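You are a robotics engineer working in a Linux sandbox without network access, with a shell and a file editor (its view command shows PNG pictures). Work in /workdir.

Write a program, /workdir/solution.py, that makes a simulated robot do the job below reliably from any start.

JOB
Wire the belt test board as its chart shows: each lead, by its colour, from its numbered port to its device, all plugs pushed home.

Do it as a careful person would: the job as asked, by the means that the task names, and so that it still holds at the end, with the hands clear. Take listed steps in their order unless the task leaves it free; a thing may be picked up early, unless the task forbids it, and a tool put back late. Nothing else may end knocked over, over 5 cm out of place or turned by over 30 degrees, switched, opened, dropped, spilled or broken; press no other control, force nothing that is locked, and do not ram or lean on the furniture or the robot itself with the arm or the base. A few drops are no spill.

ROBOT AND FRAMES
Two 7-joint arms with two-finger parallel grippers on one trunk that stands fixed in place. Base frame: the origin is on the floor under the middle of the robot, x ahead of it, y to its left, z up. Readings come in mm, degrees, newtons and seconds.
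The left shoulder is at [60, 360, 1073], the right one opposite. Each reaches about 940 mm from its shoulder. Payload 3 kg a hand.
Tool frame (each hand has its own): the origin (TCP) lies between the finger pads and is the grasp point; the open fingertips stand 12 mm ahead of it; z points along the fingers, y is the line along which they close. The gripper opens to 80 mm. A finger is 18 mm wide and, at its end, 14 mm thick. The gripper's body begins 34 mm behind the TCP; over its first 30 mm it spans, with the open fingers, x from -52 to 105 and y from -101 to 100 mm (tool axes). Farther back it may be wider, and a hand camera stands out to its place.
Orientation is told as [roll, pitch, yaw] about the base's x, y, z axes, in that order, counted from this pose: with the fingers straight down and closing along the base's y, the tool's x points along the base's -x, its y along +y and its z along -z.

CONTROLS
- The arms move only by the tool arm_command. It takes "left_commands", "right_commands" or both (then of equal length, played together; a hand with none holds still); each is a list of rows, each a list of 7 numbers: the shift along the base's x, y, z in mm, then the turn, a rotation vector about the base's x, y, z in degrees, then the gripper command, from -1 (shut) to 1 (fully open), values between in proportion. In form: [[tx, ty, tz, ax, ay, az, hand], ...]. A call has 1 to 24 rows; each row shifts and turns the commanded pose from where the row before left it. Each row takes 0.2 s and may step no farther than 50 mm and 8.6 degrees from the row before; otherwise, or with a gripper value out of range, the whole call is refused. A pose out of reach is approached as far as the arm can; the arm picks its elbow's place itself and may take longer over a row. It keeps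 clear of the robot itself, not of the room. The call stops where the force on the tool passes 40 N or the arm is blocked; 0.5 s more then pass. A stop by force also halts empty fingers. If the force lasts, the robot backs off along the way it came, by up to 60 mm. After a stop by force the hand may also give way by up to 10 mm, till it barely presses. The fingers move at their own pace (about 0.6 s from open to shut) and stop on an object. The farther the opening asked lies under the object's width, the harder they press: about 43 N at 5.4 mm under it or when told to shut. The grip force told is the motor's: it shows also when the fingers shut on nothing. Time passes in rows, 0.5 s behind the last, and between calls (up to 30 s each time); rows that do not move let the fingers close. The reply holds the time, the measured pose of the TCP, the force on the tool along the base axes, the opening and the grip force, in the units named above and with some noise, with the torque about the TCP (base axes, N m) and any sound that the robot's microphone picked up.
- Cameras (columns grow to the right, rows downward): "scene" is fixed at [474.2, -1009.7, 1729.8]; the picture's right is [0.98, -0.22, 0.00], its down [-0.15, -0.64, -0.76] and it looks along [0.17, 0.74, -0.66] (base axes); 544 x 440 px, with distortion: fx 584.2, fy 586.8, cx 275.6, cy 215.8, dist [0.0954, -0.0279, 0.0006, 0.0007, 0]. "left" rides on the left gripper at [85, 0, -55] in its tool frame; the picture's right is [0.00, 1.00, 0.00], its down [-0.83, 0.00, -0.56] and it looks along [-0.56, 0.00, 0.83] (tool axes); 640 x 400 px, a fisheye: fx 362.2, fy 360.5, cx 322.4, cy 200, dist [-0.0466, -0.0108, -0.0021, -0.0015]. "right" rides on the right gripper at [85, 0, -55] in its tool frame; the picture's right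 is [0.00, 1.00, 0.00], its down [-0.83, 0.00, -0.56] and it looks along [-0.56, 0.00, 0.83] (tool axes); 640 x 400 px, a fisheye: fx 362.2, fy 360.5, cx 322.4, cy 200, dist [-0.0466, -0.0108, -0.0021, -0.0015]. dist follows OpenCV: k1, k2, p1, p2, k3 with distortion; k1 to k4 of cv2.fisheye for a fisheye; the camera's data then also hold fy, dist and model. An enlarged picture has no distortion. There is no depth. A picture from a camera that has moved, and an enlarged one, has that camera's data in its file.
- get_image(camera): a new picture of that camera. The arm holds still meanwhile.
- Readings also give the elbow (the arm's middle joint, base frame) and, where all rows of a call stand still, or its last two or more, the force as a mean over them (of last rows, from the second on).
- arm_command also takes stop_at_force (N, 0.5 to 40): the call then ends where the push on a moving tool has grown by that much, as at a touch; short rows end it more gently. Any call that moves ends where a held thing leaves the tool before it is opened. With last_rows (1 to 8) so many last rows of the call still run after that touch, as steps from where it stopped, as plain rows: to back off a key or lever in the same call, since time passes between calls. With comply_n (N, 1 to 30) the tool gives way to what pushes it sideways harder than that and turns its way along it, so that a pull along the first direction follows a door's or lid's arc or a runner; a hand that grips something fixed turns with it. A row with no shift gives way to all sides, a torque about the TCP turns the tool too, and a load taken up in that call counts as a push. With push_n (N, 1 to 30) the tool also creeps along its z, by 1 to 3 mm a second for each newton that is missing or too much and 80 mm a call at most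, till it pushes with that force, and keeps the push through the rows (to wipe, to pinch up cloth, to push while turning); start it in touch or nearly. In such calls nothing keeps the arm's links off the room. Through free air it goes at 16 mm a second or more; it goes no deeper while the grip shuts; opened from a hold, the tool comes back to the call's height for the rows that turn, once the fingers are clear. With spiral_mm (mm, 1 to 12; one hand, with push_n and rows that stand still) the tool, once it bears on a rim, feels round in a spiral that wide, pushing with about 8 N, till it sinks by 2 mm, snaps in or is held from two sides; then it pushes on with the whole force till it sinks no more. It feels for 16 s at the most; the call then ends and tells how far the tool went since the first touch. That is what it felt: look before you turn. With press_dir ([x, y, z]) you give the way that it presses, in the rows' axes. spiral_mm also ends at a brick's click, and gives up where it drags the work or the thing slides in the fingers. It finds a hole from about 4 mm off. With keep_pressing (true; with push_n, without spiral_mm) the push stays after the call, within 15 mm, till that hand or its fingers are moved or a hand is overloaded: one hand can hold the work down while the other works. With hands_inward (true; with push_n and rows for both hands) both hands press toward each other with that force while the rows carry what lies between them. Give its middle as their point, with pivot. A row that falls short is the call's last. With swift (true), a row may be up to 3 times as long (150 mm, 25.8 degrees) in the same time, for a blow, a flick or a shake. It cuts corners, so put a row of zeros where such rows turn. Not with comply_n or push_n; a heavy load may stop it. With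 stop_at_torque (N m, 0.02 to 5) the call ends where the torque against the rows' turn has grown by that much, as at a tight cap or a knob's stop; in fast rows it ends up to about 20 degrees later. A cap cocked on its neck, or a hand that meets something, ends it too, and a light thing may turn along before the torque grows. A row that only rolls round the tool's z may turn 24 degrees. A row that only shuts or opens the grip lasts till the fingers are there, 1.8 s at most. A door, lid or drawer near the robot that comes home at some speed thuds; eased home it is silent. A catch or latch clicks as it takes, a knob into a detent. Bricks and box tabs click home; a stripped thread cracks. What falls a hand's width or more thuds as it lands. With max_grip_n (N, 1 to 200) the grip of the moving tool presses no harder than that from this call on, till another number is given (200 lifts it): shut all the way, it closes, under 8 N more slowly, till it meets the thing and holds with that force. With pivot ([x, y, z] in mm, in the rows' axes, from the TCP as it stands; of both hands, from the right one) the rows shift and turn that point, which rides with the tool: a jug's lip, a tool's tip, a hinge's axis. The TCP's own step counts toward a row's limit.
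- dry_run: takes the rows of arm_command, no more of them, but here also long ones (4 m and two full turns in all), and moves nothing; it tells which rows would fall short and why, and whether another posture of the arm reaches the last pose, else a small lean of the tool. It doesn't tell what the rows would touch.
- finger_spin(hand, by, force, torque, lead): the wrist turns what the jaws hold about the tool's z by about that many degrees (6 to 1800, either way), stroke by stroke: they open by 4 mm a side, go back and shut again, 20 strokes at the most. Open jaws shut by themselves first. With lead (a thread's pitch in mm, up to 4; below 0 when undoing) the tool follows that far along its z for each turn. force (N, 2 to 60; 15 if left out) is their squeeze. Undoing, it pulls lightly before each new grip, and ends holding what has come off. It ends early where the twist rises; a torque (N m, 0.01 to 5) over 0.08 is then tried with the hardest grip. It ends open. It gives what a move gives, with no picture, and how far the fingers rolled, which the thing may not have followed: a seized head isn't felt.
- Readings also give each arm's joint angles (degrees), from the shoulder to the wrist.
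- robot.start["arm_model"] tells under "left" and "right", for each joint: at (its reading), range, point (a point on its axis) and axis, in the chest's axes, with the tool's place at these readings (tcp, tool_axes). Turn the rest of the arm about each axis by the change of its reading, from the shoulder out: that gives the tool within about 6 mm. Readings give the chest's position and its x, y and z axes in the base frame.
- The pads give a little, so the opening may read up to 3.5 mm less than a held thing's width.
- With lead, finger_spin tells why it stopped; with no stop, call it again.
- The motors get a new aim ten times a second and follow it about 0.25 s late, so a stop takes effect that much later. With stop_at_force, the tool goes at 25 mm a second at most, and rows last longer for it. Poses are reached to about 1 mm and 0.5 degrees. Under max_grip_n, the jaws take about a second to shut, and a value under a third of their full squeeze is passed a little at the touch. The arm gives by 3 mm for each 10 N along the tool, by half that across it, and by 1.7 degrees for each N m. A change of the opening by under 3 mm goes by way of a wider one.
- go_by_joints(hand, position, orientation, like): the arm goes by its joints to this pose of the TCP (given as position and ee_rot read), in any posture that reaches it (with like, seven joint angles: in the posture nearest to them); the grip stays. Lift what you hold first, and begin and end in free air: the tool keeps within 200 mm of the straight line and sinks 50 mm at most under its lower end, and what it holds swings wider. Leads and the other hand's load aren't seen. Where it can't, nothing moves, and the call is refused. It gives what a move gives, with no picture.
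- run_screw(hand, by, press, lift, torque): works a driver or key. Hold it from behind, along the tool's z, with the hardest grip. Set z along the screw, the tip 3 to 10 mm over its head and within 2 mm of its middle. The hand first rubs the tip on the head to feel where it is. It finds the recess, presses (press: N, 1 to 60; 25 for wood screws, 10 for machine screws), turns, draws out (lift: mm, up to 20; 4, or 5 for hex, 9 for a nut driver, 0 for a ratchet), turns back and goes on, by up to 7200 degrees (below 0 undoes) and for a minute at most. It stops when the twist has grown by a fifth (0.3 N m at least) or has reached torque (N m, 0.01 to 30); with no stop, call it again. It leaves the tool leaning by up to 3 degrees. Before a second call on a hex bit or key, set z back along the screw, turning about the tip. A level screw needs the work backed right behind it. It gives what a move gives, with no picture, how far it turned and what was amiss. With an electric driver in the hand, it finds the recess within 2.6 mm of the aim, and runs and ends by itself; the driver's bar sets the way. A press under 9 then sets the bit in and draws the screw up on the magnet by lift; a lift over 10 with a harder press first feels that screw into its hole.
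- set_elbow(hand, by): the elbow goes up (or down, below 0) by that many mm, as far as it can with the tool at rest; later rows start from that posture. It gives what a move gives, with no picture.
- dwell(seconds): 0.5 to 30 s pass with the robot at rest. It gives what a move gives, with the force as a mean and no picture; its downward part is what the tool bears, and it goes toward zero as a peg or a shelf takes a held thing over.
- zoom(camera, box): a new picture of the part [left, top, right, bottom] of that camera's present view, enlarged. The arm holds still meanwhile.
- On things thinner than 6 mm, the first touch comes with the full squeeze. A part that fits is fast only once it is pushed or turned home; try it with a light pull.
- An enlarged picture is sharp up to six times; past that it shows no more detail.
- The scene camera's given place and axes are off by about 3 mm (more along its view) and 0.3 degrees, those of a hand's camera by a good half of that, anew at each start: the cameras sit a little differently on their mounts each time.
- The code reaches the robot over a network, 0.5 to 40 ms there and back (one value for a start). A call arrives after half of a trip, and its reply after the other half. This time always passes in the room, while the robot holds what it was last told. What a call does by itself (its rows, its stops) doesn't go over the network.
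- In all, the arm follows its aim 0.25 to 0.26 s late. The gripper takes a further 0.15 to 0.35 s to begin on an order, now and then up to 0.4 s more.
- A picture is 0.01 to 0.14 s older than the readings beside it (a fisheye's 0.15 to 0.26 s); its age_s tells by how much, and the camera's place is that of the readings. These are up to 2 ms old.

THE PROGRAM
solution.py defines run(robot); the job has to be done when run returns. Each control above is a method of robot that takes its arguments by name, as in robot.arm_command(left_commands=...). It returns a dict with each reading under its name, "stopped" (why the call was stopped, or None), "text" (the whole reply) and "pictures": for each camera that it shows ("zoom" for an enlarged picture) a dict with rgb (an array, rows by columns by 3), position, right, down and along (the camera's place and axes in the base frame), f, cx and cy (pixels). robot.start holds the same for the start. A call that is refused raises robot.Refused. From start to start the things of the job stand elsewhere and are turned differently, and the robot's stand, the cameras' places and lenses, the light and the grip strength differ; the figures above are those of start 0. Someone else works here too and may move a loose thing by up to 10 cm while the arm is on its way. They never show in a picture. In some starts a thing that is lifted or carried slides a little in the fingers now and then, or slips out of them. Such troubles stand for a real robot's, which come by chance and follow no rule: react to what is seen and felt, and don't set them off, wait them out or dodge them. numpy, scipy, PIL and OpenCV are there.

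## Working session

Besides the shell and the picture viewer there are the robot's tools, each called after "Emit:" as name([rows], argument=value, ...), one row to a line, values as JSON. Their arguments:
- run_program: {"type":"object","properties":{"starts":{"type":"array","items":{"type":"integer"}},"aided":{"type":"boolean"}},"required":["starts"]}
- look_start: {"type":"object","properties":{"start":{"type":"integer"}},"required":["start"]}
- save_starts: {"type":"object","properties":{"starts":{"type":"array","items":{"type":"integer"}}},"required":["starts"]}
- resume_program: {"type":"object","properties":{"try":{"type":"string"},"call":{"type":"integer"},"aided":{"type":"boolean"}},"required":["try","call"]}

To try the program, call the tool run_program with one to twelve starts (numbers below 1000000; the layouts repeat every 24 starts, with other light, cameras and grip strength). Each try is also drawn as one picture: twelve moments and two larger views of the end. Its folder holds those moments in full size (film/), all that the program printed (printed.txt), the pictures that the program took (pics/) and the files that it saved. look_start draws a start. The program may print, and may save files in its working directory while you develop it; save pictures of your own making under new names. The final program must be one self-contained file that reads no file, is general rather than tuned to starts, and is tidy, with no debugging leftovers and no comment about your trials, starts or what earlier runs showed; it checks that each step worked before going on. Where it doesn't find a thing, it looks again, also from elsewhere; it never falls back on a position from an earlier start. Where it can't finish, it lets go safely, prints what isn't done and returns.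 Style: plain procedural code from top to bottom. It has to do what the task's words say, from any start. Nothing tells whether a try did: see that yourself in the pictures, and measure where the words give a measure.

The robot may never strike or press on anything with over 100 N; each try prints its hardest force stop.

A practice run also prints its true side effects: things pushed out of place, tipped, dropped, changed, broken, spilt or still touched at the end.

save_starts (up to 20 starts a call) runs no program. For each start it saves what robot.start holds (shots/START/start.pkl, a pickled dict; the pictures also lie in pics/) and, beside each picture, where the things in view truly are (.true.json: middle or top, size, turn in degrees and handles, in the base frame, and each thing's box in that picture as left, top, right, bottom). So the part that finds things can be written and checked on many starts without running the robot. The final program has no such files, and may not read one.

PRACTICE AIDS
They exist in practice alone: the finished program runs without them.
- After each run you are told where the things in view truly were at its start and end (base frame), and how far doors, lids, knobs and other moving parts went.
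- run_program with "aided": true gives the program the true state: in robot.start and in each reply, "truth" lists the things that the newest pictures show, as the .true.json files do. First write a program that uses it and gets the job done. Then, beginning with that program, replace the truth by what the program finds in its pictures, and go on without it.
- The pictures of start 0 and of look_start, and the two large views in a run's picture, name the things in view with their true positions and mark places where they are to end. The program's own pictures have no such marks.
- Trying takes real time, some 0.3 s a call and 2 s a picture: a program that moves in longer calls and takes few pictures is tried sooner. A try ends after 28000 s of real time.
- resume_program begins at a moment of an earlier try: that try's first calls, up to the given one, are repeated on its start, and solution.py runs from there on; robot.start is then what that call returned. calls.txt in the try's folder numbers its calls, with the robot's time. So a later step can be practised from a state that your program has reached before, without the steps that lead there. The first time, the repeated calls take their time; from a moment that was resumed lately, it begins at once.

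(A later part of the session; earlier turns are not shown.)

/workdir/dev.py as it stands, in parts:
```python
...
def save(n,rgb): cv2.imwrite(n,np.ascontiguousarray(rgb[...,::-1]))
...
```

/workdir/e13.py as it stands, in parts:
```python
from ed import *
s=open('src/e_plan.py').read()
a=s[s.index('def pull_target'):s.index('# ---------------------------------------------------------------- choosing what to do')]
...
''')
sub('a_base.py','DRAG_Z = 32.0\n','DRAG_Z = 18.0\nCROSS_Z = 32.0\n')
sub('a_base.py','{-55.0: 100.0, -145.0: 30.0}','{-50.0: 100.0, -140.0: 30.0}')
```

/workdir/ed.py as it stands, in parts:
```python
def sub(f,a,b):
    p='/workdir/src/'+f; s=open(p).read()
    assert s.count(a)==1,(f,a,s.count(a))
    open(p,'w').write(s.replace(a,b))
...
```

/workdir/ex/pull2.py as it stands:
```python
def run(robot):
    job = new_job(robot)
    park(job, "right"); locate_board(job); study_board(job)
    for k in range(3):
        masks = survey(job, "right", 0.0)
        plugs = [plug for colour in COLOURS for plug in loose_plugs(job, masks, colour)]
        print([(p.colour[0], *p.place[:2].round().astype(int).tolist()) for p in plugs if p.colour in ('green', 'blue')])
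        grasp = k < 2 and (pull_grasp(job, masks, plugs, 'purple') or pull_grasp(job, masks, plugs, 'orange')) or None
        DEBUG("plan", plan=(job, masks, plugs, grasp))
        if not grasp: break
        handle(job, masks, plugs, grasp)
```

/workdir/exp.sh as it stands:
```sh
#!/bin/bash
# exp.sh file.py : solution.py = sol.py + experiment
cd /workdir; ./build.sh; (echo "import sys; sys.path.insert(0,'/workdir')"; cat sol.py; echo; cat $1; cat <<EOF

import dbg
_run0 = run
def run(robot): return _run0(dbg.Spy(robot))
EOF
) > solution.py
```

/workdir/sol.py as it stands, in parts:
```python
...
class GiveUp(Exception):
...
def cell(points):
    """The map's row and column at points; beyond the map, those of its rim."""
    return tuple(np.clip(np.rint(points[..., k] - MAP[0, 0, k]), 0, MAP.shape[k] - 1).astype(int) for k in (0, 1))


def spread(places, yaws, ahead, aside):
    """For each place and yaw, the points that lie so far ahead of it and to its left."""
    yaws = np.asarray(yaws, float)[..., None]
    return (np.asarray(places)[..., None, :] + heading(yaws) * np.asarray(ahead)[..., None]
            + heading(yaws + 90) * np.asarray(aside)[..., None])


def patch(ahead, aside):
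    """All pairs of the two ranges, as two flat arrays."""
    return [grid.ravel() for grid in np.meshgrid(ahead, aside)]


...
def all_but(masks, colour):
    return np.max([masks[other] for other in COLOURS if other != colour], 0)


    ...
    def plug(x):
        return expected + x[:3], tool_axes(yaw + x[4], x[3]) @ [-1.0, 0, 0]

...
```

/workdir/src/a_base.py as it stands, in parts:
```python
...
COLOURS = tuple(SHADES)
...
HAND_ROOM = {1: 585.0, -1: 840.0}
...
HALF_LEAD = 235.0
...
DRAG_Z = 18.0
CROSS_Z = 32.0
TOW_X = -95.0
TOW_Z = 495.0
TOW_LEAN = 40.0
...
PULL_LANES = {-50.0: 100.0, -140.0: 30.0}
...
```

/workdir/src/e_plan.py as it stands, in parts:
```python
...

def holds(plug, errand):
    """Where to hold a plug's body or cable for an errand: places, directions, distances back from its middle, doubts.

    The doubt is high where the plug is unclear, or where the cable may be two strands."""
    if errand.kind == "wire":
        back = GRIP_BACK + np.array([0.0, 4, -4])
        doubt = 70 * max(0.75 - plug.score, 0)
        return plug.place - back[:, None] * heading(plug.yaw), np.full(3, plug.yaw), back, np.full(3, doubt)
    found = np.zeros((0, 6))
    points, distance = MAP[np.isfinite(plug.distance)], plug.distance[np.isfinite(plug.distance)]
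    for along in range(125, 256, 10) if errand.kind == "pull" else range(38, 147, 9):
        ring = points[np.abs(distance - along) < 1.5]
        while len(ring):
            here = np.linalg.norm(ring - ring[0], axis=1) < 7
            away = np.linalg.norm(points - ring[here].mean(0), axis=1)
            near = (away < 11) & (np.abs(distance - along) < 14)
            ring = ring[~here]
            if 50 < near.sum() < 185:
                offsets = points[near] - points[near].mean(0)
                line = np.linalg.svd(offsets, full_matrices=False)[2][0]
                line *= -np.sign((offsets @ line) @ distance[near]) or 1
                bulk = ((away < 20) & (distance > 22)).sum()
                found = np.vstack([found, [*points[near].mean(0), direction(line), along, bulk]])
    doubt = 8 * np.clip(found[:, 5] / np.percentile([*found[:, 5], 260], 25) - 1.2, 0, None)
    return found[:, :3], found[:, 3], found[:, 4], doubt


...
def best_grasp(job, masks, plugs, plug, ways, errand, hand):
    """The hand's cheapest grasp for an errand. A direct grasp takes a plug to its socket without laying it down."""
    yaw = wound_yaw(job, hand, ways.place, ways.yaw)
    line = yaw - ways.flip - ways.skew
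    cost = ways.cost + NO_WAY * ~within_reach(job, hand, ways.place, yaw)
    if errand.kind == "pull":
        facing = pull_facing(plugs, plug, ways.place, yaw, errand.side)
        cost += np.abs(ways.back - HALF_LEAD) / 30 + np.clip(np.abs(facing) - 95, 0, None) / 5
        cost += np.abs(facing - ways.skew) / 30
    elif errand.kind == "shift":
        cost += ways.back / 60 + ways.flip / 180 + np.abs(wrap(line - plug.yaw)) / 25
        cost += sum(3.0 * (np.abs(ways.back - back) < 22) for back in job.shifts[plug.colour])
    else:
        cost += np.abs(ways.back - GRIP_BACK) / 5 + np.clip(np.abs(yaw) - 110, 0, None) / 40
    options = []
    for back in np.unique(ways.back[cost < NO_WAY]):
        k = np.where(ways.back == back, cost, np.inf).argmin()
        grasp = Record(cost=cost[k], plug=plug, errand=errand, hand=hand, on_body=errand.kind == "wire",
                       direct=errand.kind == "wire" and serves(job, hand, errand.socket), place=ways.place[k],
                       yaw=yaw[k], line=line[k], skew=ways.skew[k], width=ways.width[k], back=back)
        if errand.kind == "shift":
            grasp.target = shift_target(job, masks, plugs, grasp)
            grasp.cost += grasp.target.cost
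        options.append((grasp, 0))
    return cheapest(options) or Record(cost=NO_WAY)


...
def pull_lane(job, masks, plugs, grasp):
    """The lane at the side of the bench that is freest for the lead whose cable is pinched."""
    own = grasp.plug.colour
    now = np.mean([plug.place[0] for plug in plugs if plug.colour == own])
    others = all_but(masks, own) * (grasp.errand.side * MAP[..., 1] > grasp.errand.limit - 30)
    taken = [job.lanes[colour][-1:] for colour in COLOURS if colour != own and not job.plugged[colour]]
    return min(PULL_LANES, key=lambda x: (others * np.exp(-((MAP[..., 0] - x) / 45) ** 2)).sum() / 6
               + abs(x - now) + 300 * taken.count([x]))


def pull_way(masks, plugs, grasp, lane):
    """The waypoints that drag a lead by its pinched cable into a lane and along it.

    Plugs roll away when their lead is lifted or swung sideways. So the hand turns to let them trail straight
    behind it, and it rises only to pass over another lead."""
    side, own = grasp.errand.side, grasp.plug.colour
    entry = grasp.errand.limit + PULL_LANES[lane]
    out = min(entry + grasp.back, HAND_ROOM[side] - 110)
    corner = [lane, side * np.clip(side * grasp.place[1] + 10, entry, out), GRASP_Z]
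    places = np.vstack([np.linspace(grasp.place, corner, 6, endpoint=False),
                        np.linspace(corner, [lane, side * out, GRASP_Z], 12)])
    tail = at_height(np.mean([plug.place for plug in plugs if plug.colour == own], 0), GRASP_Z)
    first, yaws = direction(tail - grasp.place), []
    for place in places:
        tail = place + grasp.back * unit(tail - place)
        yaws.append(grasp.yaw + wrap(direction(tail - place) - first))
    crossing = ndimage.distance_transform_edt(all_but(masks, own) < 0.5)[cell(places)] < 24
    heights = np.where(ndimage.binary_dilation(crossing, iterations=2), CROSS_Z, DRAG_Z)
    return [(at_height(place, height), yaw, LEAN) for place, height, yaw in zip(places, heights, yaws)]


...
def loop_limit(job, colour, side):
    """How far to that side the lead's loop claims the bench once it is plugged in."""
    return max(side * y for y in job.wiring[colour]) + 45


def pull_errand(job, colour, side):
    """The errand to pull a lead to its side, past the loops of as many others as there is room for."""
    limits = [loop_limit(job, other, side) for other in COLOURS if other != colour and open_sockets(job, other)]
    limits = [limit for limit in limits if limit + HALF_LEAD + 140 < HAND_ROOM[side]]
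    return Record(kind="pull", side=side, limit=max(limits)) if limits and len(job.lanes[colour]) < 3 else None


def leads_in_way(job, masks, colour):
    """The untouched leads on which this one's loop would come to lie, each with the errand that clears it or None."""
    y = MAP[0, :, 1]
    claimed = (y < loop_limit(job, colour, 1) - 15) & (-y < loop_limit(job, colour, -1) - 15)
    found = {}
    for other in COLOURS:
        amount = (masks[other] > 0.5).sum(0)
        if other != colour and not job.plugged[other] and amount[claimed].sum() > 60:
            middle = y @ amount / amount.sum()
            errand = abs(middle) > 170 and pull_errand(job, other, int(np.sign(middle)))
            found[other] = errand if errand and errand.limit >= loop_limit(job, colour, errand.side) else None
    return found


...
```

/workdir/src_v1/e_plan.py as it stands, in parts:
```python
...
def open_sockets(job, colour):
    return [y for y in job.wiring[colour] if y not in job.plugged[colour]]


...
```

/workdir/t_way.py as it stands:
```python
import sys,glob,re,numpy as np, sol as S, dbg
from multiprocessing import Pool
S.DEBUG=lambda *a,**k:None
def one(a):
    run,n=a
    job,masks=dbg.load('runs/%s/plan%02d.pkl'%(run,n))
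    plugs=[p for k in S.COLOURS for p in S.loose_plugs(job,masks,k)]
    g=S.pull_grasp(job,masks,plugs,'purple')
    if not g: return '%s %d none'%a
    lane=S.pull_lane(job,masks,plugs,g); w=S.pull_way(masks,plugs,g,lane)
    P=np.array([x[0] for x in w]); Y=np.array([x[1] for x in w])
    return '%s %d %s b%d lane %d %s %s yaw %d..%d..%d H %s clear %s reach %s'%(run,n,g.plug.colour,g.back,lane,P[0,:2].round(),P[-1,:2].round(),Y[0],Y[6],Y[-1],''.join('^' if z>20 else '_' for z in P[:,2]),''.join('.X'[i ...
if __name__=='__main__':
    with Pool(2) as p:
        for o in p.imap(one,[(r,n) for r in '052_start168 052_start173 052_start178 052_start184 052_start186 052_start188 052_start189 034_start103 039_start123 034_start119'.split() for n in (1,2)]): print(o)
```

Emit:
run_program(starts=[168,173,184,129,189,141,186,162,188,172,123,103], aided=true)

```text
start 168: the program ran to its end; ended at 122 s after 78 calls; force stops 0; side effects: none; picture: runs/054_start168/film.png
truly, at the start (base frame, mm): yellow lead middle [710.0, 349.0, 743.0]; yellow plug middle [683.0, 208.0, 747.0], turned -1.0 degrees; yellow plug middle [731.0, 207.0, 747.0], turned 178.0 degrees; green lead middle [543.0, -318.0, 741.0]; green plug middle [573.0, -178.0, 747.0], turned -23.0 degrees; green plug middle [617.0, -196.0, 747.0], turned -23.0 degrees; orange lead middle [641.0, 374.0, 743.0]; orange plug middle [586.0, 242.0, 747.0], turned -12.0 degrees; orange plug middle [632.0, 231.0, 747.0], turned 167.0 degrees; blue lead middle [641.0, -333.0, 743.0]; blue plug middle [683.0, -196.0, 747.0], turned 153.0 degrees; blue plug middle [725.0, -217.0, 747.0], turned 152.0 degrees; purple lead middle [561.0, 84.0, 743.0]; purple plug middle [605.0, -53.0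, 747.0], turned -152.0 degrees; purple plug middle [647.0, -30.0, 747.0], turned -152.0 degrees
truly, at the end (base frame, mm): yellow lead middle [710.0, 349.0, 743.0]; yellow plug middle [683.0, 208.0, 747.0], turned -1.0 degrees; yellow plug middle [731.0, 207.0, 747.0], turned 178.0 degrees; green lead middle [613.0, -590.0, 743.0]; green plug middle [596.0, -446.0, 748.0], turned 2.0 degrees; green plug middle [619.0, -452.0, 748.0], turned -176.0 degrees; orange lead middle [641.0, 374.0, 743.0]; orange plug middle [586.0, 242.0, 747.0], turned -12.0 degrees; orange plug middle [632.0, 231.0, 747.0], turned 167.0 degrees; blue lead middle [740.0, -634.0, 743.0]; blue plug middle [684.0, -497.0, 748.0], turned 8.0 degrees; blue plug middle [775.0, -490.0, 748.0], turned -177.0 degrees; purple lead middle [561.0, 84.0, 743.0]; purple plug middle [605.0, -53.0, 747.0], turned -152.0 degrees; purple plug middle [647.0, -30.0, 747.0], turned -152.0 degrees
[('g', -167, -195), ('g', -210, -177), ('b', -101, -195), ('b', -58, -217)]
[('g', -167, -194), ('g', -211, -176), ('b', -100, -502), ('b', -7, -495)]
[('g', -188, -450), ('g', -165, -457), ('b', -100, -502), ('b', -7, -495)]

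start 173: the program ran to its end; ended at 118 s after 75 calls; force stops 0; side effects: none; picture: runs/054_start173/film.png
truly, at the start (base frame, mm): yellow lead middle [660.0, 402.0, 744.0]; yellow plug middle [674.0, 259.0, 747.0], turned 19.0 degrees; yellow plug middle [723.0, 273.0, 748.0], turned -96.0 degrees; green lead middle [559.0, -317.0, 743.0]; green plug middle [579.0, -175.0, 747.0], turned -18.0 degrees; green plug middle [625.0, -190.0, 747.0], turned -18.0 degrees; orange lead middle [721.0, 319.0, 743.0]; orange plug middle [684.0, 181.0, 747.0], turned 174.0 degrees; orange plug middle [731.0, 176.0, 747.0], turned 174.0 degrees; blue lead middle [700.0, -278.0, 743.0]; blue plug middle [696.0, -135.0, 747.0], turned 172.0 degrees; blue plug middle [743.0, -142.0, 747.0], turned 171.0 degrees; purple lead middle [617.0, 120.0, 743.0]; purple plug middle [635.0, -22.0, 747.0], turned 17.0 degrees; purple plug middle [681.0, -9.0, 747.0], turned -164.0 degrees
truly, at the end (base frame, mm): yellow lead middle [660.0, 402.0, 744.0]; yellow plug middle [674.0, 259.0, 747.0], turned 19.0 degrees; yellow plug middle [723.0, 273.0, 748.0], turned -96.0 degrees; green lead middle [629.0, -523.0, 743.0]; green plug middle [591.0, -384.0, 748.0], turned 7.0 degrees; green plug middle [653.0, -379.0, 748.0], turned 178.0 degrees; orange lead middle [721.0, 319.0, 743.0]; orange plug middle [684.0, 181.0, 747.0], turned 174.0 degrees; orange plug middle [731.0, 176.0, 747.0], turned 174.0 degrees; blue lead middle [741.0, -585.0, 743.0]; blue plug middle [691.0, -446.0, 748.0], turned 6.0 degrees; blue plug middle [777.0, -443.0, 748.0], turned 178.0 degrees; purple lead middle [617.0, 120.0, 743.0]; purple plug middle [635.0, -22.0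, 747.0], turned 17.0 degrees; purple plug middle [681.0, -9.0, 747.0], turned -164.0 degrees
[('g', -160, -239), ('g', -205, -225), ('b', -88, -183), ('b', -40, -190)]
[('g', -160, -239), ('g', -205, -225), ('b', -93, -500), ('b', -6, -497)]
[('g', -131, -432), ('g', -193, -437), ('b', -93, -500), ('b', -6, -496)]

start 184: the program ran to its end; ended at 117 s after 77 calls; force stops 0; side effects: none; picture: runs/054_start184/film.png
truly, at the start (base frame, mm): yellow lead middle [649.0, 294.0, 743.0]; yellow plug middle [677.0, 154.0, 747.0], turned -162.0 degrees; yellow plug middle [722.0, 171.0, 747.0], turned -160.0 degrees; green lead middle [551.0, -386.0, 742.0]; green plug middle [576.0, -245.0, 747.0], turned -20.0 degrees; green plug middle [621.0, -261.0, 747.0], turned -20.0 degrees; orange lead middle [542.0, 328.0, 741.0]; orange plug middle [597.0, 195.0, 748.0], turned -150.0 degrees; orange plug middle [635.0, 220.0, 747.0], turned -151.0 degrees; blue lead middle [740.0, -379.0, 743.0]; blue plug middle [685.0, -249.0, 747.0], turned -164.0 degrees; blue plug middle [731.0, -235.0, 747.0], turned -164.0 degrees; purple lead middle [656.0, 85.0, 743.0]; purple plug middle [693.0, -51.0, 747.0], turned 20.0 degrees; purple plug middle [738.0, -35.0, 747.0], turned -160.0 degrees
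truly, at the end (base frame, mm): yellow lead middle [649.0, 294.0, 743.0]; yellow plug middle [677.0, 154.0, 747.0], turned -162.0 degrees; yellow plug middle [722.0, 171.0, 747.0], turned -160.0 degrees; green lead middle [616.0, -607.0, 743.0]; green plug middle [591.0, -474.0, 747.0], turned 0.0 degrees; green plug middle [607.0, -461.0, 747.0], turned -171.0 degrees; orange lead middle [542.0, 328.0, 741.0]; orange plug middle [597.0, 195.0, 748.0], turned -150.0 degrees; orange plug middle [635.0, 220.0, 747.0], turned -151.0 degrees; blue lead middle [736.0, -687.0, 743.0]; blue plug middle [693.0, -550.0, 748.0], turned 19.0 degrees; blue plug middle [766.0, -543.0, 748.0], turned -179.0 degrees; purple lead middle [656.0, 85.0, 743.0]; purple plug middle [693.0, -51.0, 747.0], turned 20.0 degrees; purple plug middle [738.0, -35.0, 747.0], turned -160.0 degrees
[('g', -163, -210), ('g', -208, -192), ('b', -98, -198), ('b', -52, -185)]
[('g', -209, -193), ('g', -164, -210), ('b', -91, -505), ('b', -18, -497)]
[('g', -177, -414), ('g', -194, -427), ('b', -91, -505), ('b', -18, -497)]

start 129: the program ran to its end; ended at 121 s after 78 calls; force stops 0; side effects: none; picture: runs/054_start129/film.png
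truly, at the start (base frame, mm): yellow lead middle [685.0, 317.0, 748.0]; yellow plug middle [674.0, 174.0, 747.0], turned 7.0 degrees; yellow plug middle [721.0, 180.0, 747.0], turned -173.0 degrees; green lead middle [559.0, -353.0, 743.0]; green plug middle [576.0, -211.0, 747.0], turned -16.0 degrees; green plug middle [622.0, -225.0, 747.0], turned -16.0 degrees; orange lead middle [692.0, 426.0, 743.0]; orange plug middle [650.0, 289.0, 747.0], turned -7.0 degrees; orange plug middle [698.0, 283.0, 747.0], turned 172.0 degrees; blue lead middle [691.0, -360.0, 743.0]; blue plug middle [690.0, -217.0, 747.0], turned 171.0 degrees; blue plug middle [737.0, -225.0, 747.0], turned 170.0 degrees; purple lead middle [658.0, 112.0, 743.0]; purple plug middle [625.0, -4.0, 747.0], turned -33.0 degrees; purple plug middle [665.0, -30.0, 747.0], turned 146.0 degrees
truly, at the end (base frame, mm): yellow lead middle [685.0, 317.0, 748.0]; yellow plug middle [674.0, 174.0, 747.0], turned 7.0 degrees; yellow plug middle [721.0, 180.0, 747.0], turned -173.0 degrees; green lead middle [631.0, -564.0, 743.0]; green plug middle [581.0, -428.0, 748.0], turned 8.0 degrees; green plug middle [659.0, -418.0, 748.0], turned -179.0 degrees; orange lead middle [692.0, 426.0, 743.0]; orange plug middle [650.0, 289.0, 747.0], turned -7.0 degrees; orange plug middle [698.0, 283.0, 747.0], turned 172.0 degrees; blue lead middle [736.0, -633.0, 743.0]; blue plug middle [686.0, -499.0, 748.0], turned 6.0 degrees; blue plug middle [763.0, -486.0, 748.0], turned 179.0 degrees; purple lead middle [658.0, 112.0, 743.0]; purple plug middle [625.0, -4.0, 747.0], turned -33.0 degrees; purple plug middle [665.0, -30.0, 747.0], turned 146.0 degrees
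[('g', -162, -224), ('g', -208, -210), ('b', -94, -216), ('b', -46, -224)]
[('g', -162, -224), ('g', -208, -210), ('b', -97, -504), ('b', -20, -491)]
[('g', -125, -422), ('g', -203, -432), ('b', -97, -505), ('b', -20, -491)]

start 189: the program ran to its end; ended at 123 s after 77 calls; force stops 0; side effects: none; picture: runs/054_start189/film.png
truly, at the start (base frame, mm): yellow lead middle [736.0, 263.0, 743.0]; yellow plug middle [685.0, 131.0, 747.0], turned -14.0 degrees; yellow plug middle [731.0, 119.0, 747.0], turned 166.0 degrees; green lead middle [703.0, -260.0, 743.0]; green plug middle [702.0, -116.0, 747.0], turned 170.0 degrees; green plug middle [749.0, -124.0, 747.0], turned -9.0 degrees; orange lead middle [584.0, 378.0, 743.0]; orange plug middle [573.0, 235.0, 747.0], turned 6.0 degrees; orange plug middle [621.0, 240.0, 747.0], turned -175.0 degrees; blue lead middle [665.0, -336.0, 744.0]; blue plug middle [677.0, -193.0, 747.0], turned -15.0 degrees; blue plug middle [724.0, -206.0, 747.0], turned -14.0 degrees; purple lead middle [643.0, 92.0, 743.0]; purple plug middle [652.0, -52.0, 747.0], turned 14.0 degrees; purple plug middle [699.0, -41.0, 747.0], turned -167.0 degrees
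truly, at the end (base frame, mm): yellow lead middle [736.0, 263.0, 743.0]; yellow plug middle [685.0, 131.0, 747.0], turned -14.0 degrees; yellow plug middle [731.0, 119.0, 747.0], turned 166.0 degrees; green lead middle [596.0, -587.0, 672.0]; green plug middle [710.0, -456.0, 748.0], turned -35.0 degrees; orange lead middle [584.0, 378.0, 743.0]; orange plug middle [573.0, 235.0, 747.0], turned 6.0 degrees; orange plug middle [621.0, 240.0, 747.0], turned -175.0 degrees; blue lead middle [723.0, -650.0, 743.0]; blue plug middle [577.0, -576.0, 748.0], turned 52.0 degrees; blue plug middle [746.0, -487.0, 748.0], turned 11.0 degrees; purple lead middle [643.0, 92.0, 743.0]; purple plug middle [652.0, -52.0, 747.0], turned 14.0 degrees; purple plug middle [699.0, -41.0, 747.0], turned -167.0 degrees
[('g', -81, -119), ('g', -34, -127), ('b', -107, -191), ('b', -59, -205)]
[('g', -79, -279), ('g', -29, -274), ('b', -118, -503), ('b', -36, -495)]
[('g', -74, -458), ('b', -37, -492), ('b', -202, -580)]

start 141: the program ran to its end; ended at 120 s after 78 calls; force stops 0; side effects: none; picture: runs/054_start141/film.png
truly, at the start (base frame, mm): yellow lead middle [736.0, 263.0, 743.0]; yellow plug middle [685.0, 131.0, 747.0], turned -14.0 degrees; yellow plug middle [731.0, 119.0, 747.0], turned 166.0 degrees; green lead middle [703.0, -260.0, 743.0]; green plug middle [702.0, -116.0, 747.0], turned 170.0 degrees; green plug middle [749.0, -124.0, 747.0], turned -9.0 degrees; orange lead middle [584.0, 378.0, 743.0]; orange plug middle [573.0, 235.0, 747.0], turned 6.0 degrees; orange plug middle [621.0, 240.0, 747.0], turned -175.0 degrees; blue lead middle [665.0, -336.0, 744.0]; blue plug middle [677.0, -193.0, 747.0], turned -15.0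 degrees; blue plug middle [724.0, -206.0, 747.0], turned -14.0 degrees; purple lead middle [643.0, 92.0, 743.0]; purple plug middle [652.0, -52.0, 747.0], turned 14.0 degrees; purple plug middle [699.0, -41.0, 747.0], turned -167.0 degrees
truly, at the end (base frame, mm): yellow lead middle [736.0, 263.0, 743.0]; yellow plug middle [685.0, 131.0, 747.0], turned -14.0 degrees; yellow plug middle [731.0, 119.0, 747.0], turned 166.0 degrees; green lead middle [645.0, -563.0, 744.0]; green plug middle [576.0, -431.0, 748.0], turned 3.0 degrees; green plug middle [712.0, -416.0, 748.0], turned -7.0 degrees; orange lead middle [584.0, 378.0, 743.0]; orange plug middle [573.0, 235.0, 747.0], turned 6.0 degrees; orange plug middle [621.0, 240.0, 747.0], turned -175.0 degrees; blue lead middle [762.0, -702.0, 743.0]; blue plug middle [647.0, -591.0, 748.0], turned 38.0 degrees; blue plug middle [683.0, -652.0, 755.0], turned 128.0 degrees; purple lead middle [643.0, 92.0, 743.0]; purple plug middle [652.0, -52.0, 747.0], turned 14.0 degrees; purple plug middle [699.0, -41.0, 747.0], turned -167.0 degrees
[('g', -82, -119), ('g', -34, -127), ('b', -108, -191), ('b', -59, -205)]
[('g', -73, -258), ('g', -28, -256), ('b', -120, -504), ('b', -32, -498)]
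[('g', -69, -420), ('g', -206, -436), ('b', -130, -601)]

start 186: the program ran to its end; ended at 103 s after 73 calls; force stops 0; side effects: none; picture: runs/054_start186/film.png
truly, at the start (base frame, mm): yellow lead middle [692.0, 475.0, 743.0]; yellow plug middle [674.0, 333.0, 747.0], turned 3.0 degrees; yellow plug middle [721.0, 335.0, 747.0], turned -178.0 degrees; green lead middle [692.0, -325.0, 744.0]; green plug middle [696.0, -182.0, 747.0], turned 169.0 degrees; green plug middle [743.0, -191.0, 747.0], turned 169.0 degrees; orange lead middle [620.0, 504.0, 743.0]; orange plug middle [582.0, 366.0, 747.0], turned -5.0 degrees; orange plug middle [629.0, 361.0, 747.0], turned 174.0 degrees; blue lead middle [684.0, -221.0, 743.0]; blue plug middle [679.0, -78.0, 747.0], turned 172.0 degrees; blue plug middle [727.0, -84.0, 747.0], turned 171.0 degrees; purple lead middle [676.0, 155.0, 743.0]; purple plug middle [575.0, 53.0, 747.0], turned -35.0 degrees; purple plug middle [614.0, 25.0, 747.0], turned 144.0 degrees
truly, at the end (base frame, mm): yellow lead middle [692.0, 475.0, 743.0]; yellow plug middle [674.0, 333.0, 747.0], turned 3.0 degrees; yellow plug middle [721.0, 335.0, 747.0], turned -178.0 degrees; green lead middle [732.0, -527.0, 743.0]; green plug middle [691.0, -386.0, 747.0], turned 6.0 degrees; green plug middle [770.0, -386.0, 748.0], turned 175.0 degrees; orange lead middle [620.0, 504.0, 743.0]; orange plug middle [582.0, 366.0, 747.0], turned -5.0 degrees; orange plug middle [629.0, 361.0, 747.0], turned 174.0 degrees; blue lead middle [693.0, -319.0, 743.0]; blue plug middle [674.0, -175.0, 748.0], turned 4.0 degrees; blue plug middle [722.0, -182.0, 748.0], turned 175.0 degrees; purple lead middle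 [676.0, 155.0, 743.0]; purple plug middle [575.0, 53.0, 747.0], turned -35.0 degrees; purple plug middle [614.0, 25.0, 747.0], turned 144.0 degrees
[('g', -88, -283), ('g', -41, -292), ('b', -105, -177), ('b', -58, -183)]
[('g', -93, -491), ('g', -15, -491), ('b', -111, -276), ('b', -62, -282)]
[('g', -93, -491), ('g', -14, -491), ('b', -111, -275), ('b', -62, -282)]

start 162: the program ran to its end; ended at 103 s after 72 calls; force stops 0; side effects: none; picture: runs/054_start162/film.png
truly, at the start (base frame, mm): yellow lead middle [692.0, 475.0, 743.0]; yellow plug middle [674.0, 333.0, 747.0], turned 3.0 degrees; yellow plug middle [721.0, 335.0, 747.0], turned -178.0 degrees; green lead middle [692.0, -325.0, 744.0]; green plug middle [696.0, -182.0, 747.0], turned 169.0 degrees; green plug middle [743.0, -191.0, 747.0], turned 169.0 degrees; orange lead middle [620.0, 504.0, 743.0]; orange plug middle [582.0, 366.0, 747.0], turned -5.0 degrees; orange plug middle [629.0, 361.0, 747.0], turned 174.0 degrees; blue lead middle [684.0, -221.0, 743.0]; blue plug middle [679.0, -78.0, 747.0], turned 172.0 degrees; blue plug middle [727.0, -84.0, 747.0], turned 171.0 degrees; purple lead middle [676.0, 155.0, 743.0]; purple plug middle [575.0, 53.0, 747.0], turned -35.0 degrees; purple plug middle [614.0, 25.0, 747.0], turned 144.0 degrees
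truly, at the end (base frame, mm): yellow lead middle [692.0, 475.0, 743.0]; yellow plug middle [674.0, 333.0, 747.0], turned 3.0 degrees; yellow plug middle [721.0, 335.0, 747.0], turned -178.0 degrees; green lead middle [739.0, -536.0, 743.0]; green plug middle [693.0, -395.0, 747.0], turned 4.0 degrees; green plug middle [777.0, -395.0, 747.0], turned 180.0 degrees; orange lead middle [620.0, 504.0, 743.0]; orange plug middle [582.0, 366.0, 747.0], turned -5.0 degrees; orange plug middle [629.0, 361.0, 747.0], turned 174.0 degrees; blue lead middle [693.0, -329.0, 743.0]; blue plug middle [675.0, -185.0, 748.0], turned 167.0 degrees; blue plug middle [722.0, -191.0, 748.0], turned 176.0 degrees; purple lead middle [676.0, 155.0, 743.0]; purple plug middle [575.0, 53.0, 747.0], turned -35.0 degrees; purple plug middle [614.0, 25.0, 747.0], turned 144.0 degrees
[('g', -87, -282), ('g', -41, -291), ('b', -105, -177), ('b', -57, -182)]
[('g', -90, -499), ('g', -7, -498), ('b', -108, -284), ('b', -60, -291)]
[('g', -7, -499), ('g', -91, -500), ('b', -110, -285), ('b', -62, -292)]

start 188: the program ran to its end; ended at 117 s after 75 calls; force stops 0; side effects: none; picture: runs/054_start188/film.png
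truly, at the start (base frame, mm): yellow lead middle [679.0, 325.0, 743.0]; yellow plug middle [695.0, 182.0, 747.0], turned 17.0 degrees; yellow plug middle [741.0, 196.0, 747.0], turned -164.0 degrees; green lead middle [572.0, -341.0, 744.0]; green plug middle [560.0, -192.0, 747.0], turned 171.0 degrees; green plug middle [607.0, -210.0, 748.0], turned -166.0 degrees; orange lead middle [581.0, 344.0, 743.0]; orange plug middle [565.0, 202.0, 747.0], turned 4.0 degrees; orange plug middle [613.0, 205.0, 747.0], turned -177.0 degrees; blue lead middle [626.0, -316.0, 744.0]; blue plug middle [651.0, -175.0, 747.0], turned -13.0 degrees; blue plug middle [693.0, -191.0, 747.0], turned -20.0 degrees; purple lead middle [579.0, 33.0, 743.0]; purple plug middle [597.0, -109.0, 747.0], turned 18.0 degrees; purple plug middle [643.0, -95.0, 747.0], turned -163.0 degrees
truly, at the end (base frame, mm): yellow lead middle [679.0, 325.0, 743.0]; yellow plug middle [695.0, 182.0, 747.0], turned 17.0 degrees; yellow plug middle [741.0, 196.0, 747.0], turned -164.0 degrees; green lead middle [607.0, -642.0, 743.0]; green plug middle [594.0, -440.0, 748.0], turned 24.0 degrees; green plug middle [717.0, -624.0, 748.0], turned -22.0 degrees; orange lead middle [581.0, 344.0, 743.0]; orange plug middle [565.0, 202.0, 747.0], turned 4.0 degrees; orange plug middle [613.0, 205.0, 747.0], turned -177.0 degrees; blue lead middle [731.0, -635.0, 744.0]; blue plug middle [720.0, -497.0, 747.0], turned -169.0 degrees; blue plug middle [739.0, -495.0, 748.0], turned -176.0 degrees; purple lead middle [579.0, 33.0, 743.0]; purple plug middle [597.0, -109.0, 747.0], turned 18.0 degrees; purple plug middle [643.0, -95.0, 747.0], turned -163.0 degrees
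[('g', -178, -209), ('g', -225, -191), ('b', -133, -173), ('b', -92, -190)]
[('g', -196, -423), ('g', -151, -429), ('b', -134, -278), ('b', -104, -270)]
[('g', -190, -444), ('b', -44, -501), ('b', -65, -502)]

start 172: the program ran to its end; ended at 87 s after 58 calls; force stops 0; side effects: none; picture: runs/054_start172/film.png
truly, at the start (base frame, mm): yellow lead middle [751.0, 321.0, 743.0]; yellow plug middle [691.0, 206.0, 747.0], turned -37.0 degrees; yellow plug middle [729.0, 177.0, 747.0], turned 142.0 degrees; green lead middle [633.0, -388.0, 744.0]; green plug middle [576.0, -253.0, 747.0], turned 15.0 degrees; green plug middle [618.0, -248.0, 747.0], turned 15.0 degrees; orange lead middle [620.0, 319.0, 743.0]; orange plug middle [573.0, 184.0, 747.0], turned -9.0 degrees; orange plug middle [620.0, 176.0, 747.0], turned 170.0 degrees; blue lead middle [685.0, -391.0, 744.0]; blue plug middle [673.0, -250.0, 747.0], turned 175.0 degrees; blue plug middle [721.0, -251.0, 747.0], turned 175.0 degrees; purple lead middle [644.0, 82.0, 743.0]; purple plug middle [649.0, -53.0, 747.0], turned 18.0 degrees; purple plug middle [695.0, -39.0, 747.0], turned -163.0 degrees
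truly, at the end (base frame, mm): yellow lead middle [751.0, 321.0, 743.0]; yellow plug middle [691.0, 206.0, 747.0], turned -37.0 degrees; yellow plug middle [729.0, 177.0, 747.0], turned 142.0 degrees; green lead middle [666.0, -525.0, 745.0]; green plug middle [623.0, -382.0, 748.0], turned 9.0 degrees; green plug middle [653.0, -393.0, 748.0], turned 14.0 degrees; orange lead middle [620.0, 319.0, 743.0]; orange plug middle [573.0, 184.0, 747.0], turned -9.0 degrees; orange plug middle [620.0, 176.0, 747.0], turned 170.0 degrees; blue lead middle [731.0, -634.0, 745.0]; blue plug middle [699.0, -486.0, 748.0], turned -178.0 degrees; blue plug middle [768.0, -501.0, 748.0], turned -175.0 degrees; purple lead middle [644.0, 82.0, 743.0]; purple plug middle [649.0, -53.0, 747.0], turned 18.0 degrees; purple plug middle [695.0, -39.0, 747.0], turned -163.0 degrees
[('g', -166, -249), ('g', -207, -254), ('b', -110, -250), ('b', -63, -252)]
[('g', -161, -385), ('g', -130, -397), ('b', -85, -491), ('b', -13, -506)]

start 123: the program ran to its end; ended at 121 s after 78 calls; force stops 0; side effects: none; picture: runs/054_start123/film.png
truly, at the start (base frame, mm): yellow lead middle [693.0, 271.0, 743.0]; yellow plug middle [691.0, 128.0, 747.0], turned 9.0 degrees; yellow plug middle [738.0, 135.0, 747.0], turned -172.0 degrees; green lead middle [622.0, -397.0, 743.0]; green plug middle [570.0, -258.0, 747.0], turned -167.0 degrees; green plug middle [619.0, -257.0, 747.0], turned -170.0 degrees; orange lead middle [626.0, 358.0, 743.0]; orange plug middle [578.0, 223.0, 747.0], turned -9.0 degrees; orange plug middle [625.0, 215.0, 747.0], turned 170.0 degrees; blue lead middle [633.0, -317.0, 748.0]; blue plug middle [707.0, -183.0, 747.0],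 turned 146.0 degrees; blue plug middle [732.0, -232.0, 747.0], turned 154.0 degrees; purple lead middle [517.0, 78.0, 725.0]; purple plug middle [572.0, -52.0, 747.0], turned -146.0 degrees; purple plug middle [611.0, -24.0, 747.0], turned -143.0 degrees
truly, at the end (base frame, mm): yellow lead middle [693.0, 271.0, 743.0]; yellow plug middle [691.0, 128.0, 747.0], turned 9.0 degrees; yellow plug middle [738.0, 135.0, 747.0], turned -172.0 degrees; green lead middle [636.0, -570.0, 743.0]; green plug middle [591.0, -433.0, 748.0], turned 8.0 degrees; green plug middle [655.0, -425.0, 748.0], turned -178.0 degrees; orange lead middle [626.0, 358.0, 743.0]; orange plug middle [578.0, 223.0, 747.0], turned -9.0 degrees; orange plug middle [625.0, 215.0, 747.0], turned 170.0 degrees; blue lead middle [740.0, -631.0, 743.0]; blue plug middle [705.0, -484.0, 748.0], turned 11.0 degrees; blue plug middle [764.0, -498.0, 748.0], turned -176.0 degrees; purple lead middle [517.0, 78.0, 725.0]; purple plug middle [572.0, -52.0, 747.0], turned -146.0 degrees; purple plug middle [611.0, -24.0, 747.0], turned -143.0 degrees
[('g', -213, -260), ('g', -164, -258), ('b', -52, -231), ('b', -76, -182)]
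[('g', -166, -257), ('g', -214, -259), ('b', -78, -488), ('b', -19, -503)]
[('g', -129, -429), ('g', -193, -437), ('b', -78, -489), ('b', -19, -503)]

start 103: the program ran to its end; ended at 111 s after 74 calls; force stops 0; side effects: none; picture: runs/054_start103/film.png
truly, at the start (base frame, mm): yellow lead middle [684.0, 291.0, 743.0]; yellow plug middle [692.0, 148.0, 748.0], turned 53.0 degrees; yellow plug middle [738.0, 158.0, 747.0], turned -168.0 degrees; green lead middle [631.0, -405.0, 743.0]; green plug middle [586.0, -282.0, 747.0], turned -3.0 degrees; green plug middle [635.0, -251.0, 747.0], turned 8.0 degrees; orange lead middle [642.0, 183.0, 743.0]; orange plug middle [683.0, 70.0, 747.0], turned 2.0 degrees; orange plug middle [731.0, 72.0, 747.0], turned -178.0 degrees; blue lead middle [663.0, -418.0, 746.0]; blue plug middle [688.0, -278.0, 748.0], turned 166.0 degrees; blue plug middle [731.0, -292.0, 747.0], turned -19.0 degrees; purple lead middle [582.0, -15.0, 743.0]; purple plug middle [614.0, -155.0, 747.0], turned 23.0 degrees; purple plug middle [658.0, -136.0, 747.0], turned -158.0 degrees
truly, at the end (base frame, mm): yellow lead middle [684.0, 291.0, 743.0]; yellow plug middle [692.0, 148.0, 748.0], turned 53.0 degrees; yellow plug middle [738.0, 158.0, 747.0], turned -168.0 degrees; green lead middle [701.0, -675.0, 743.0]; green plug middle [641.0, -561.0, 748.0], turned 11.0 degrees; green plug middle [693.0, -518.0, 748.0], turned 163.0 degrees; orange lead middle [642.0, 183.0, 743.0]; orange plug middle [683.0, 70.0, 747.0], turned 2.0 degrees; orange plug middle [731.0, 72.0, 747.0], turned -178.0 degrees; blue lead middle [726.0, -671.0, 746.0]; blue plug middle [720.0, -537.0, 748.0], turned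 -179.0 degrees; blue plug middle [738.0, -523.0, 748.0], turned -2.0 degrees; purple lead middle [582.0, -15.0, 743.0]; purple plug middle [614.0, -155.0, 747.0], turned 23.0 degrees; purple plug middle [658.0, -136.0, 747.0], turned -158.0 degrees
[('g', -198, -232), ('g', -150, -200), ('b', -96, -227), ('b', -54, -241)]
[('g', -199, -231), ('g', -150, -200), ('b', -96, -226), ('b', -72, -223)]
[('g', -91, -473), ('g', -143, -516), ('b', -67, -491), ('b', -47, -477)]
```

```bash
cd /workdir; for s in 186 162 103; do grep -v -e ELBOW -e chart runs/054_start$s/log.txt | cut -c1-150; done; grep -v -e ELBOW -e chart runs/053_start189/log.txt | cut -c1-150; cat > e14.py <<'EOF'
from ed import *
sub('e_plan.py','''def pull_errand(job, colour, side):
    """The errand to pull a lead to its side, past the loops of as many others as there is room for."""
    limits = [loop_limit(job, other, side) for other in COLOURS if other != colour and open_sockets(job, other)]
    limits = [limit for limit in limits if limit + HALF_LEAD + 140 < HAND_ROOM[side]]
    return Record(kind="pull", side=side, limit=max(limits)) if limits and len(job.lanes[colour]) < 3 else None
''','''def pull_errand(job, masks, colour, side):
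    """The errand to pull a lead to its side, past the loops of as many others as there is room for, or None.

    It notes whether the lead is entangled with one that has been pulled there before."""
    others = [other for other in COLOURS if other != colour and open_sockets(job, other)]
    limits = [loop_limit(job, other, side) for other in others]
    limits = [limit for limit in limits if limit + HALF_LEAD + 140 < HAND_ROOM[side]]
    if not limits or len(job.lanes[colour]) >= 3:
        return None
    near = ndimage.maximum_filter(masks[colour] > 0.5, 13)
    entangled = any(job.lanes[other] and (masks[other][near] > 0.5).sum() > 10 for other in others)
    return Record(kind="pull", side=side, limit=max(limits), entangled=entangled)
''')
sub('e_plan.py','pull_errand(job, other, int','pull_errand(job, masks, other, int')
sub('e_plan.py','''        cost += np.abs(facing - ways.skew) / 30
''','''        cost += np.abs(facing - ways.skew) / 30
        if errand.entangled:
            track = spread(ways.place, 0.0, *patch([0.0], errand.side * np.arange(20.0, 150, 10)))
            cost += np.clip(FINGER_ROOM + 4 - room_map(masks, plug.colour)[cell(track)].min(1), 0, 12) / 3
''')
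sub('e_plan.py','''def holds(plug, errand):''','''def room_map(masks, colour):
    """How far each place is from the nearest lead of another colour."""
    return ndimage.distance_transform_edt(all_but(masks, colour) < 0.5)


def holds(plug, errand):''')
sub('e_plan.py','''    crossing = ndimage.distance_transform_edt(all_but(masks, own) < 0.5)[cell(places)] < 24
''','''    crossing = room_map(masks, own)[cell(places)] < FINGER_ROOM
''')
sub('e_plan.py','''    """The lane at the side of the bench that is freest for the lead whose cable is pinched."""
    own = grasp.plug.colour
''','''    """The lane at the side of the bench that is freest for the lead whose cable is pinched.

    An entangled lead goes straight on, or it would sweep the other one aside."""
    if grasp.errand.entangled:
        return max(grasp.place[0], min(PULL_LANES) - 30)
    own = grasp.plug.colour
''')
sub('e_plan.py','grasp.errand.limit + PULL_LANES[lane]','grasp.errand.limit + PULL_LANES.get(lane, min(PULL_LANES.values()))')
sub('a_base.py','CROSS_Z = 32.0\n','CROSS_Z = 32.0\nFINGER_ROOM = 22.0\n')
EOF
PYTHONPATH=. python3 e14.py; ./build.sh; sed -i "s/for r in '.*'.split() for n in (1,2)/for r in sys.argv[1:] for n in (2,)/; s/g.back,lane/g.back,lane/" t_way.py; python3 t_way.py 054_start{189,141,186,162,188,123} 052_start{186,189,188} 039_start138;  python3 -c "
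from PIL import Image
fs=['054_start186/closer02','054_start162/closer02','054_start189/closer02','054_start141/closer02','054_start188/closer02','054_start103/plan03']
out=Image.new('RGB',(1500,640))
for i,f in enumerate(fs): out.paste(Image.open('runs/'+f+'.png').crop((700,0,1200,320)),(i%3*500,i//3*320))
out.save('vw.png')"
```

```text
plan 1 t=50 real 110 n38 R green>pull - c0.6 yaw 5 s1 w14 b235 at -107,-521
closer 1 t=55 real 120 n41 R green>pull - c0.7 yaw 11 s1 w14 b235 at -104,-522
lowered 0.0 True 14.5
shut 3.6 24.0 [-104.5 -522.    14.5]
carry True None 3.6 [-0.1  0.6  0.7]
plan 2 t=82 real 178 n58 R blue>pull - c4.3 yaw 9 s-1 w26 b235 at -111,-510
closer 2 t=87 real 186 n61 R blue>pull - c3.9 yaw -10 s-1 w19 b235 at -113,-511
lowered 9.7 True 14.5
plan 3 t=103 real 212 n73 none
plan 1 t=50 real 110 n38 R green>pull - c0.7 yaw -21 s1 w14 b245 at -115,-519
closer 1 t=55 real 118 n41 R green>pull - c0.6 yaw -19 s1 w14 b245 at -115,-521
lowered 0.0 True 15.1
shut 3.5 29.5 [-115.9 -522.7   14.9]
carry True None 3.5 [-0.4  0.   0.9]
plan 2 t=83 real 173 n57 R blue>pull - c1.7 yaw -2 s-1 w19 b235 at -109,-518
closer 2 t=88 real 181 n60 R blue>pull - c1.9 yaw -17 s-1 w19 b235 at -116,-519
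lowered 9.2 True 15.1
plan 3 t=103 real 202 n72 none
plan 1 t=50 real 112 n38 R blue>pull - c3.0 yaw -11 s-1 w14 b235 at -156,-457
closer 1 t=56 real 122 n41 R blue>pull - c3.8 yaw -10 s-1 w14 b235 at -155,-457
lowered 5.1 True None
plan 2 t=72 real 158 n54 R blue>pull - c3.0 yaw 61 s-1 w14 b215 at -118,-440
unwind right [  9.   7.  -7. 123.   1.  53.   1.] [ -1.   6.   4. 123.  -3.  52. -38.] None
closer 2 t=79 real 168 n58 R blue>pull - c4.4 yaw 23 s-1 w53 b225 at -119,-463
lowered 0.0 True 14.7
shut 3.8 42.7 [-120.2 -463.8   15.3]
carry True None 3.8 [-0.1 -0.3  0.4]
plan 3 t=111 real 240 n74 none
leads {'o': 34.3, 'y': 36.5, 'g': 94.8, 'b': 88.3, 'p': 5.8}
plan 1 t=50 real 102 n38 R blue>pull - c0.1 yaw -20 s-1 w14 b235 at -152,-425
closer 1 t=56 real 111 n41 R blue>pull - c0.1 yaw -21 s-1 w14 b235 at -153,-425
lowered 0.0 True 14.2
shut 3.3 24.1 [-152.7 -426.2   14.2]
carry True None 3.3 [ 0.5  0.3 -0.1]
carry True None 3.3 [-0.2  0.5 -0.9]
carry True None 3.3 [-0.5 -0.1  0.1]
leads {'o': 30.3, 'y': 28.5, 'g': 91.7, 'b': 88.3, 'p': -2.2}
plan 2 t=86 real 169 n59 R purple>-255 direct c0.0 yaw -77 s1 w23 b8 at -133,-44
054_start189 2 green b175 lane -69 [ -70. -455.] [ -70. -595.] yaw -77..-76..-74 H __________________ clear .................. reach ..................
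054_start141 2 green b225 lane -64 [ -65. -484.] [ -65. -645.] yaw -44..-44..-43 H __________________ clear .................. reach ..................
054_start186 2 blue b215 lane -124 [-125. -491.] [-125. -635.] yaw -86..-85..-81 H __________________ clear .................. reach ..................
054_start162 2 blue b215 lane -123 [-124. -499.] [-124. -635.] yaw -86..-85..-81 H __________________ clear .................. reach ..................
054_start188 2 blue b225 lane -90 [ -90. -496.] [ -90. -645.] yaw 65..65..62 H __________________ clear .................. reach ..................
054_start123 2 green b235 lane -140 [-143. -490.] [-140. -655.] yaw 24..24..19 H __________________ clear .................. reach ..................
052_start186 2 blue b175 lane -128 [-129. -460.] [-129. -595.] yaw -92..-91..-86 H __________________ clear .................. reach ..................
052_start189 2 green b165 lane -79 [ -79. -454.] [ -79. -585.] yaw -75..-74..-72 H __________________ clear .................. reach ..................
052_start188 2 blue b235 lane -88 [ -88. -500.] [ -88. -655.] yaw 67..66..56 H __________________ clear .................. reach ..................
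039_start138 2 blue b235 lane -140 [ -89. -476.] [-140. -655.] yaw 23..11..17 H ^^^^^^____________ clear .................. reach ..................
```

View /workdir/vw.png

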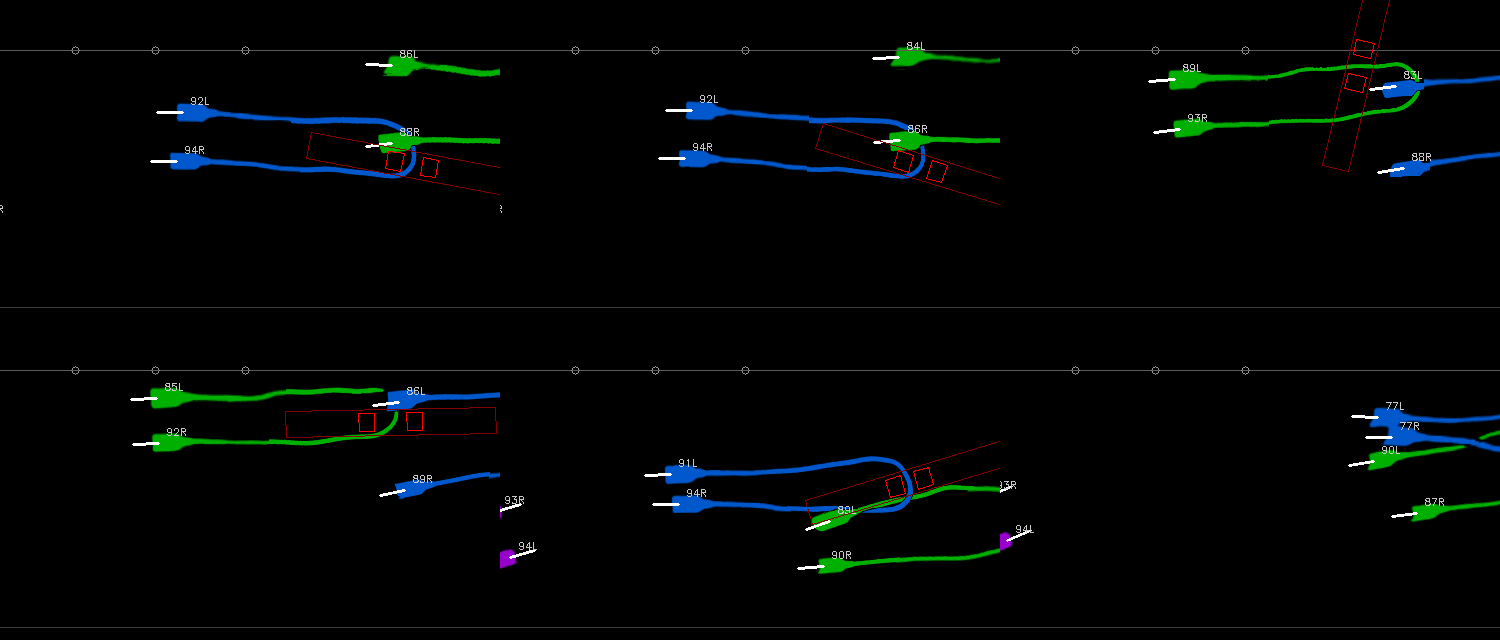

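```bash
cd /workdir; sed -i 's/ndimage.maximum_filter(masks\[colour\] > 0.5, 13)/ndimage.maximum_filter(masks[colour] > 0.5, 17)/' src/e_plan.py; ./exp.sh ex/pull2.py; python3 -c "import solution"
```

```text
(no output)
```

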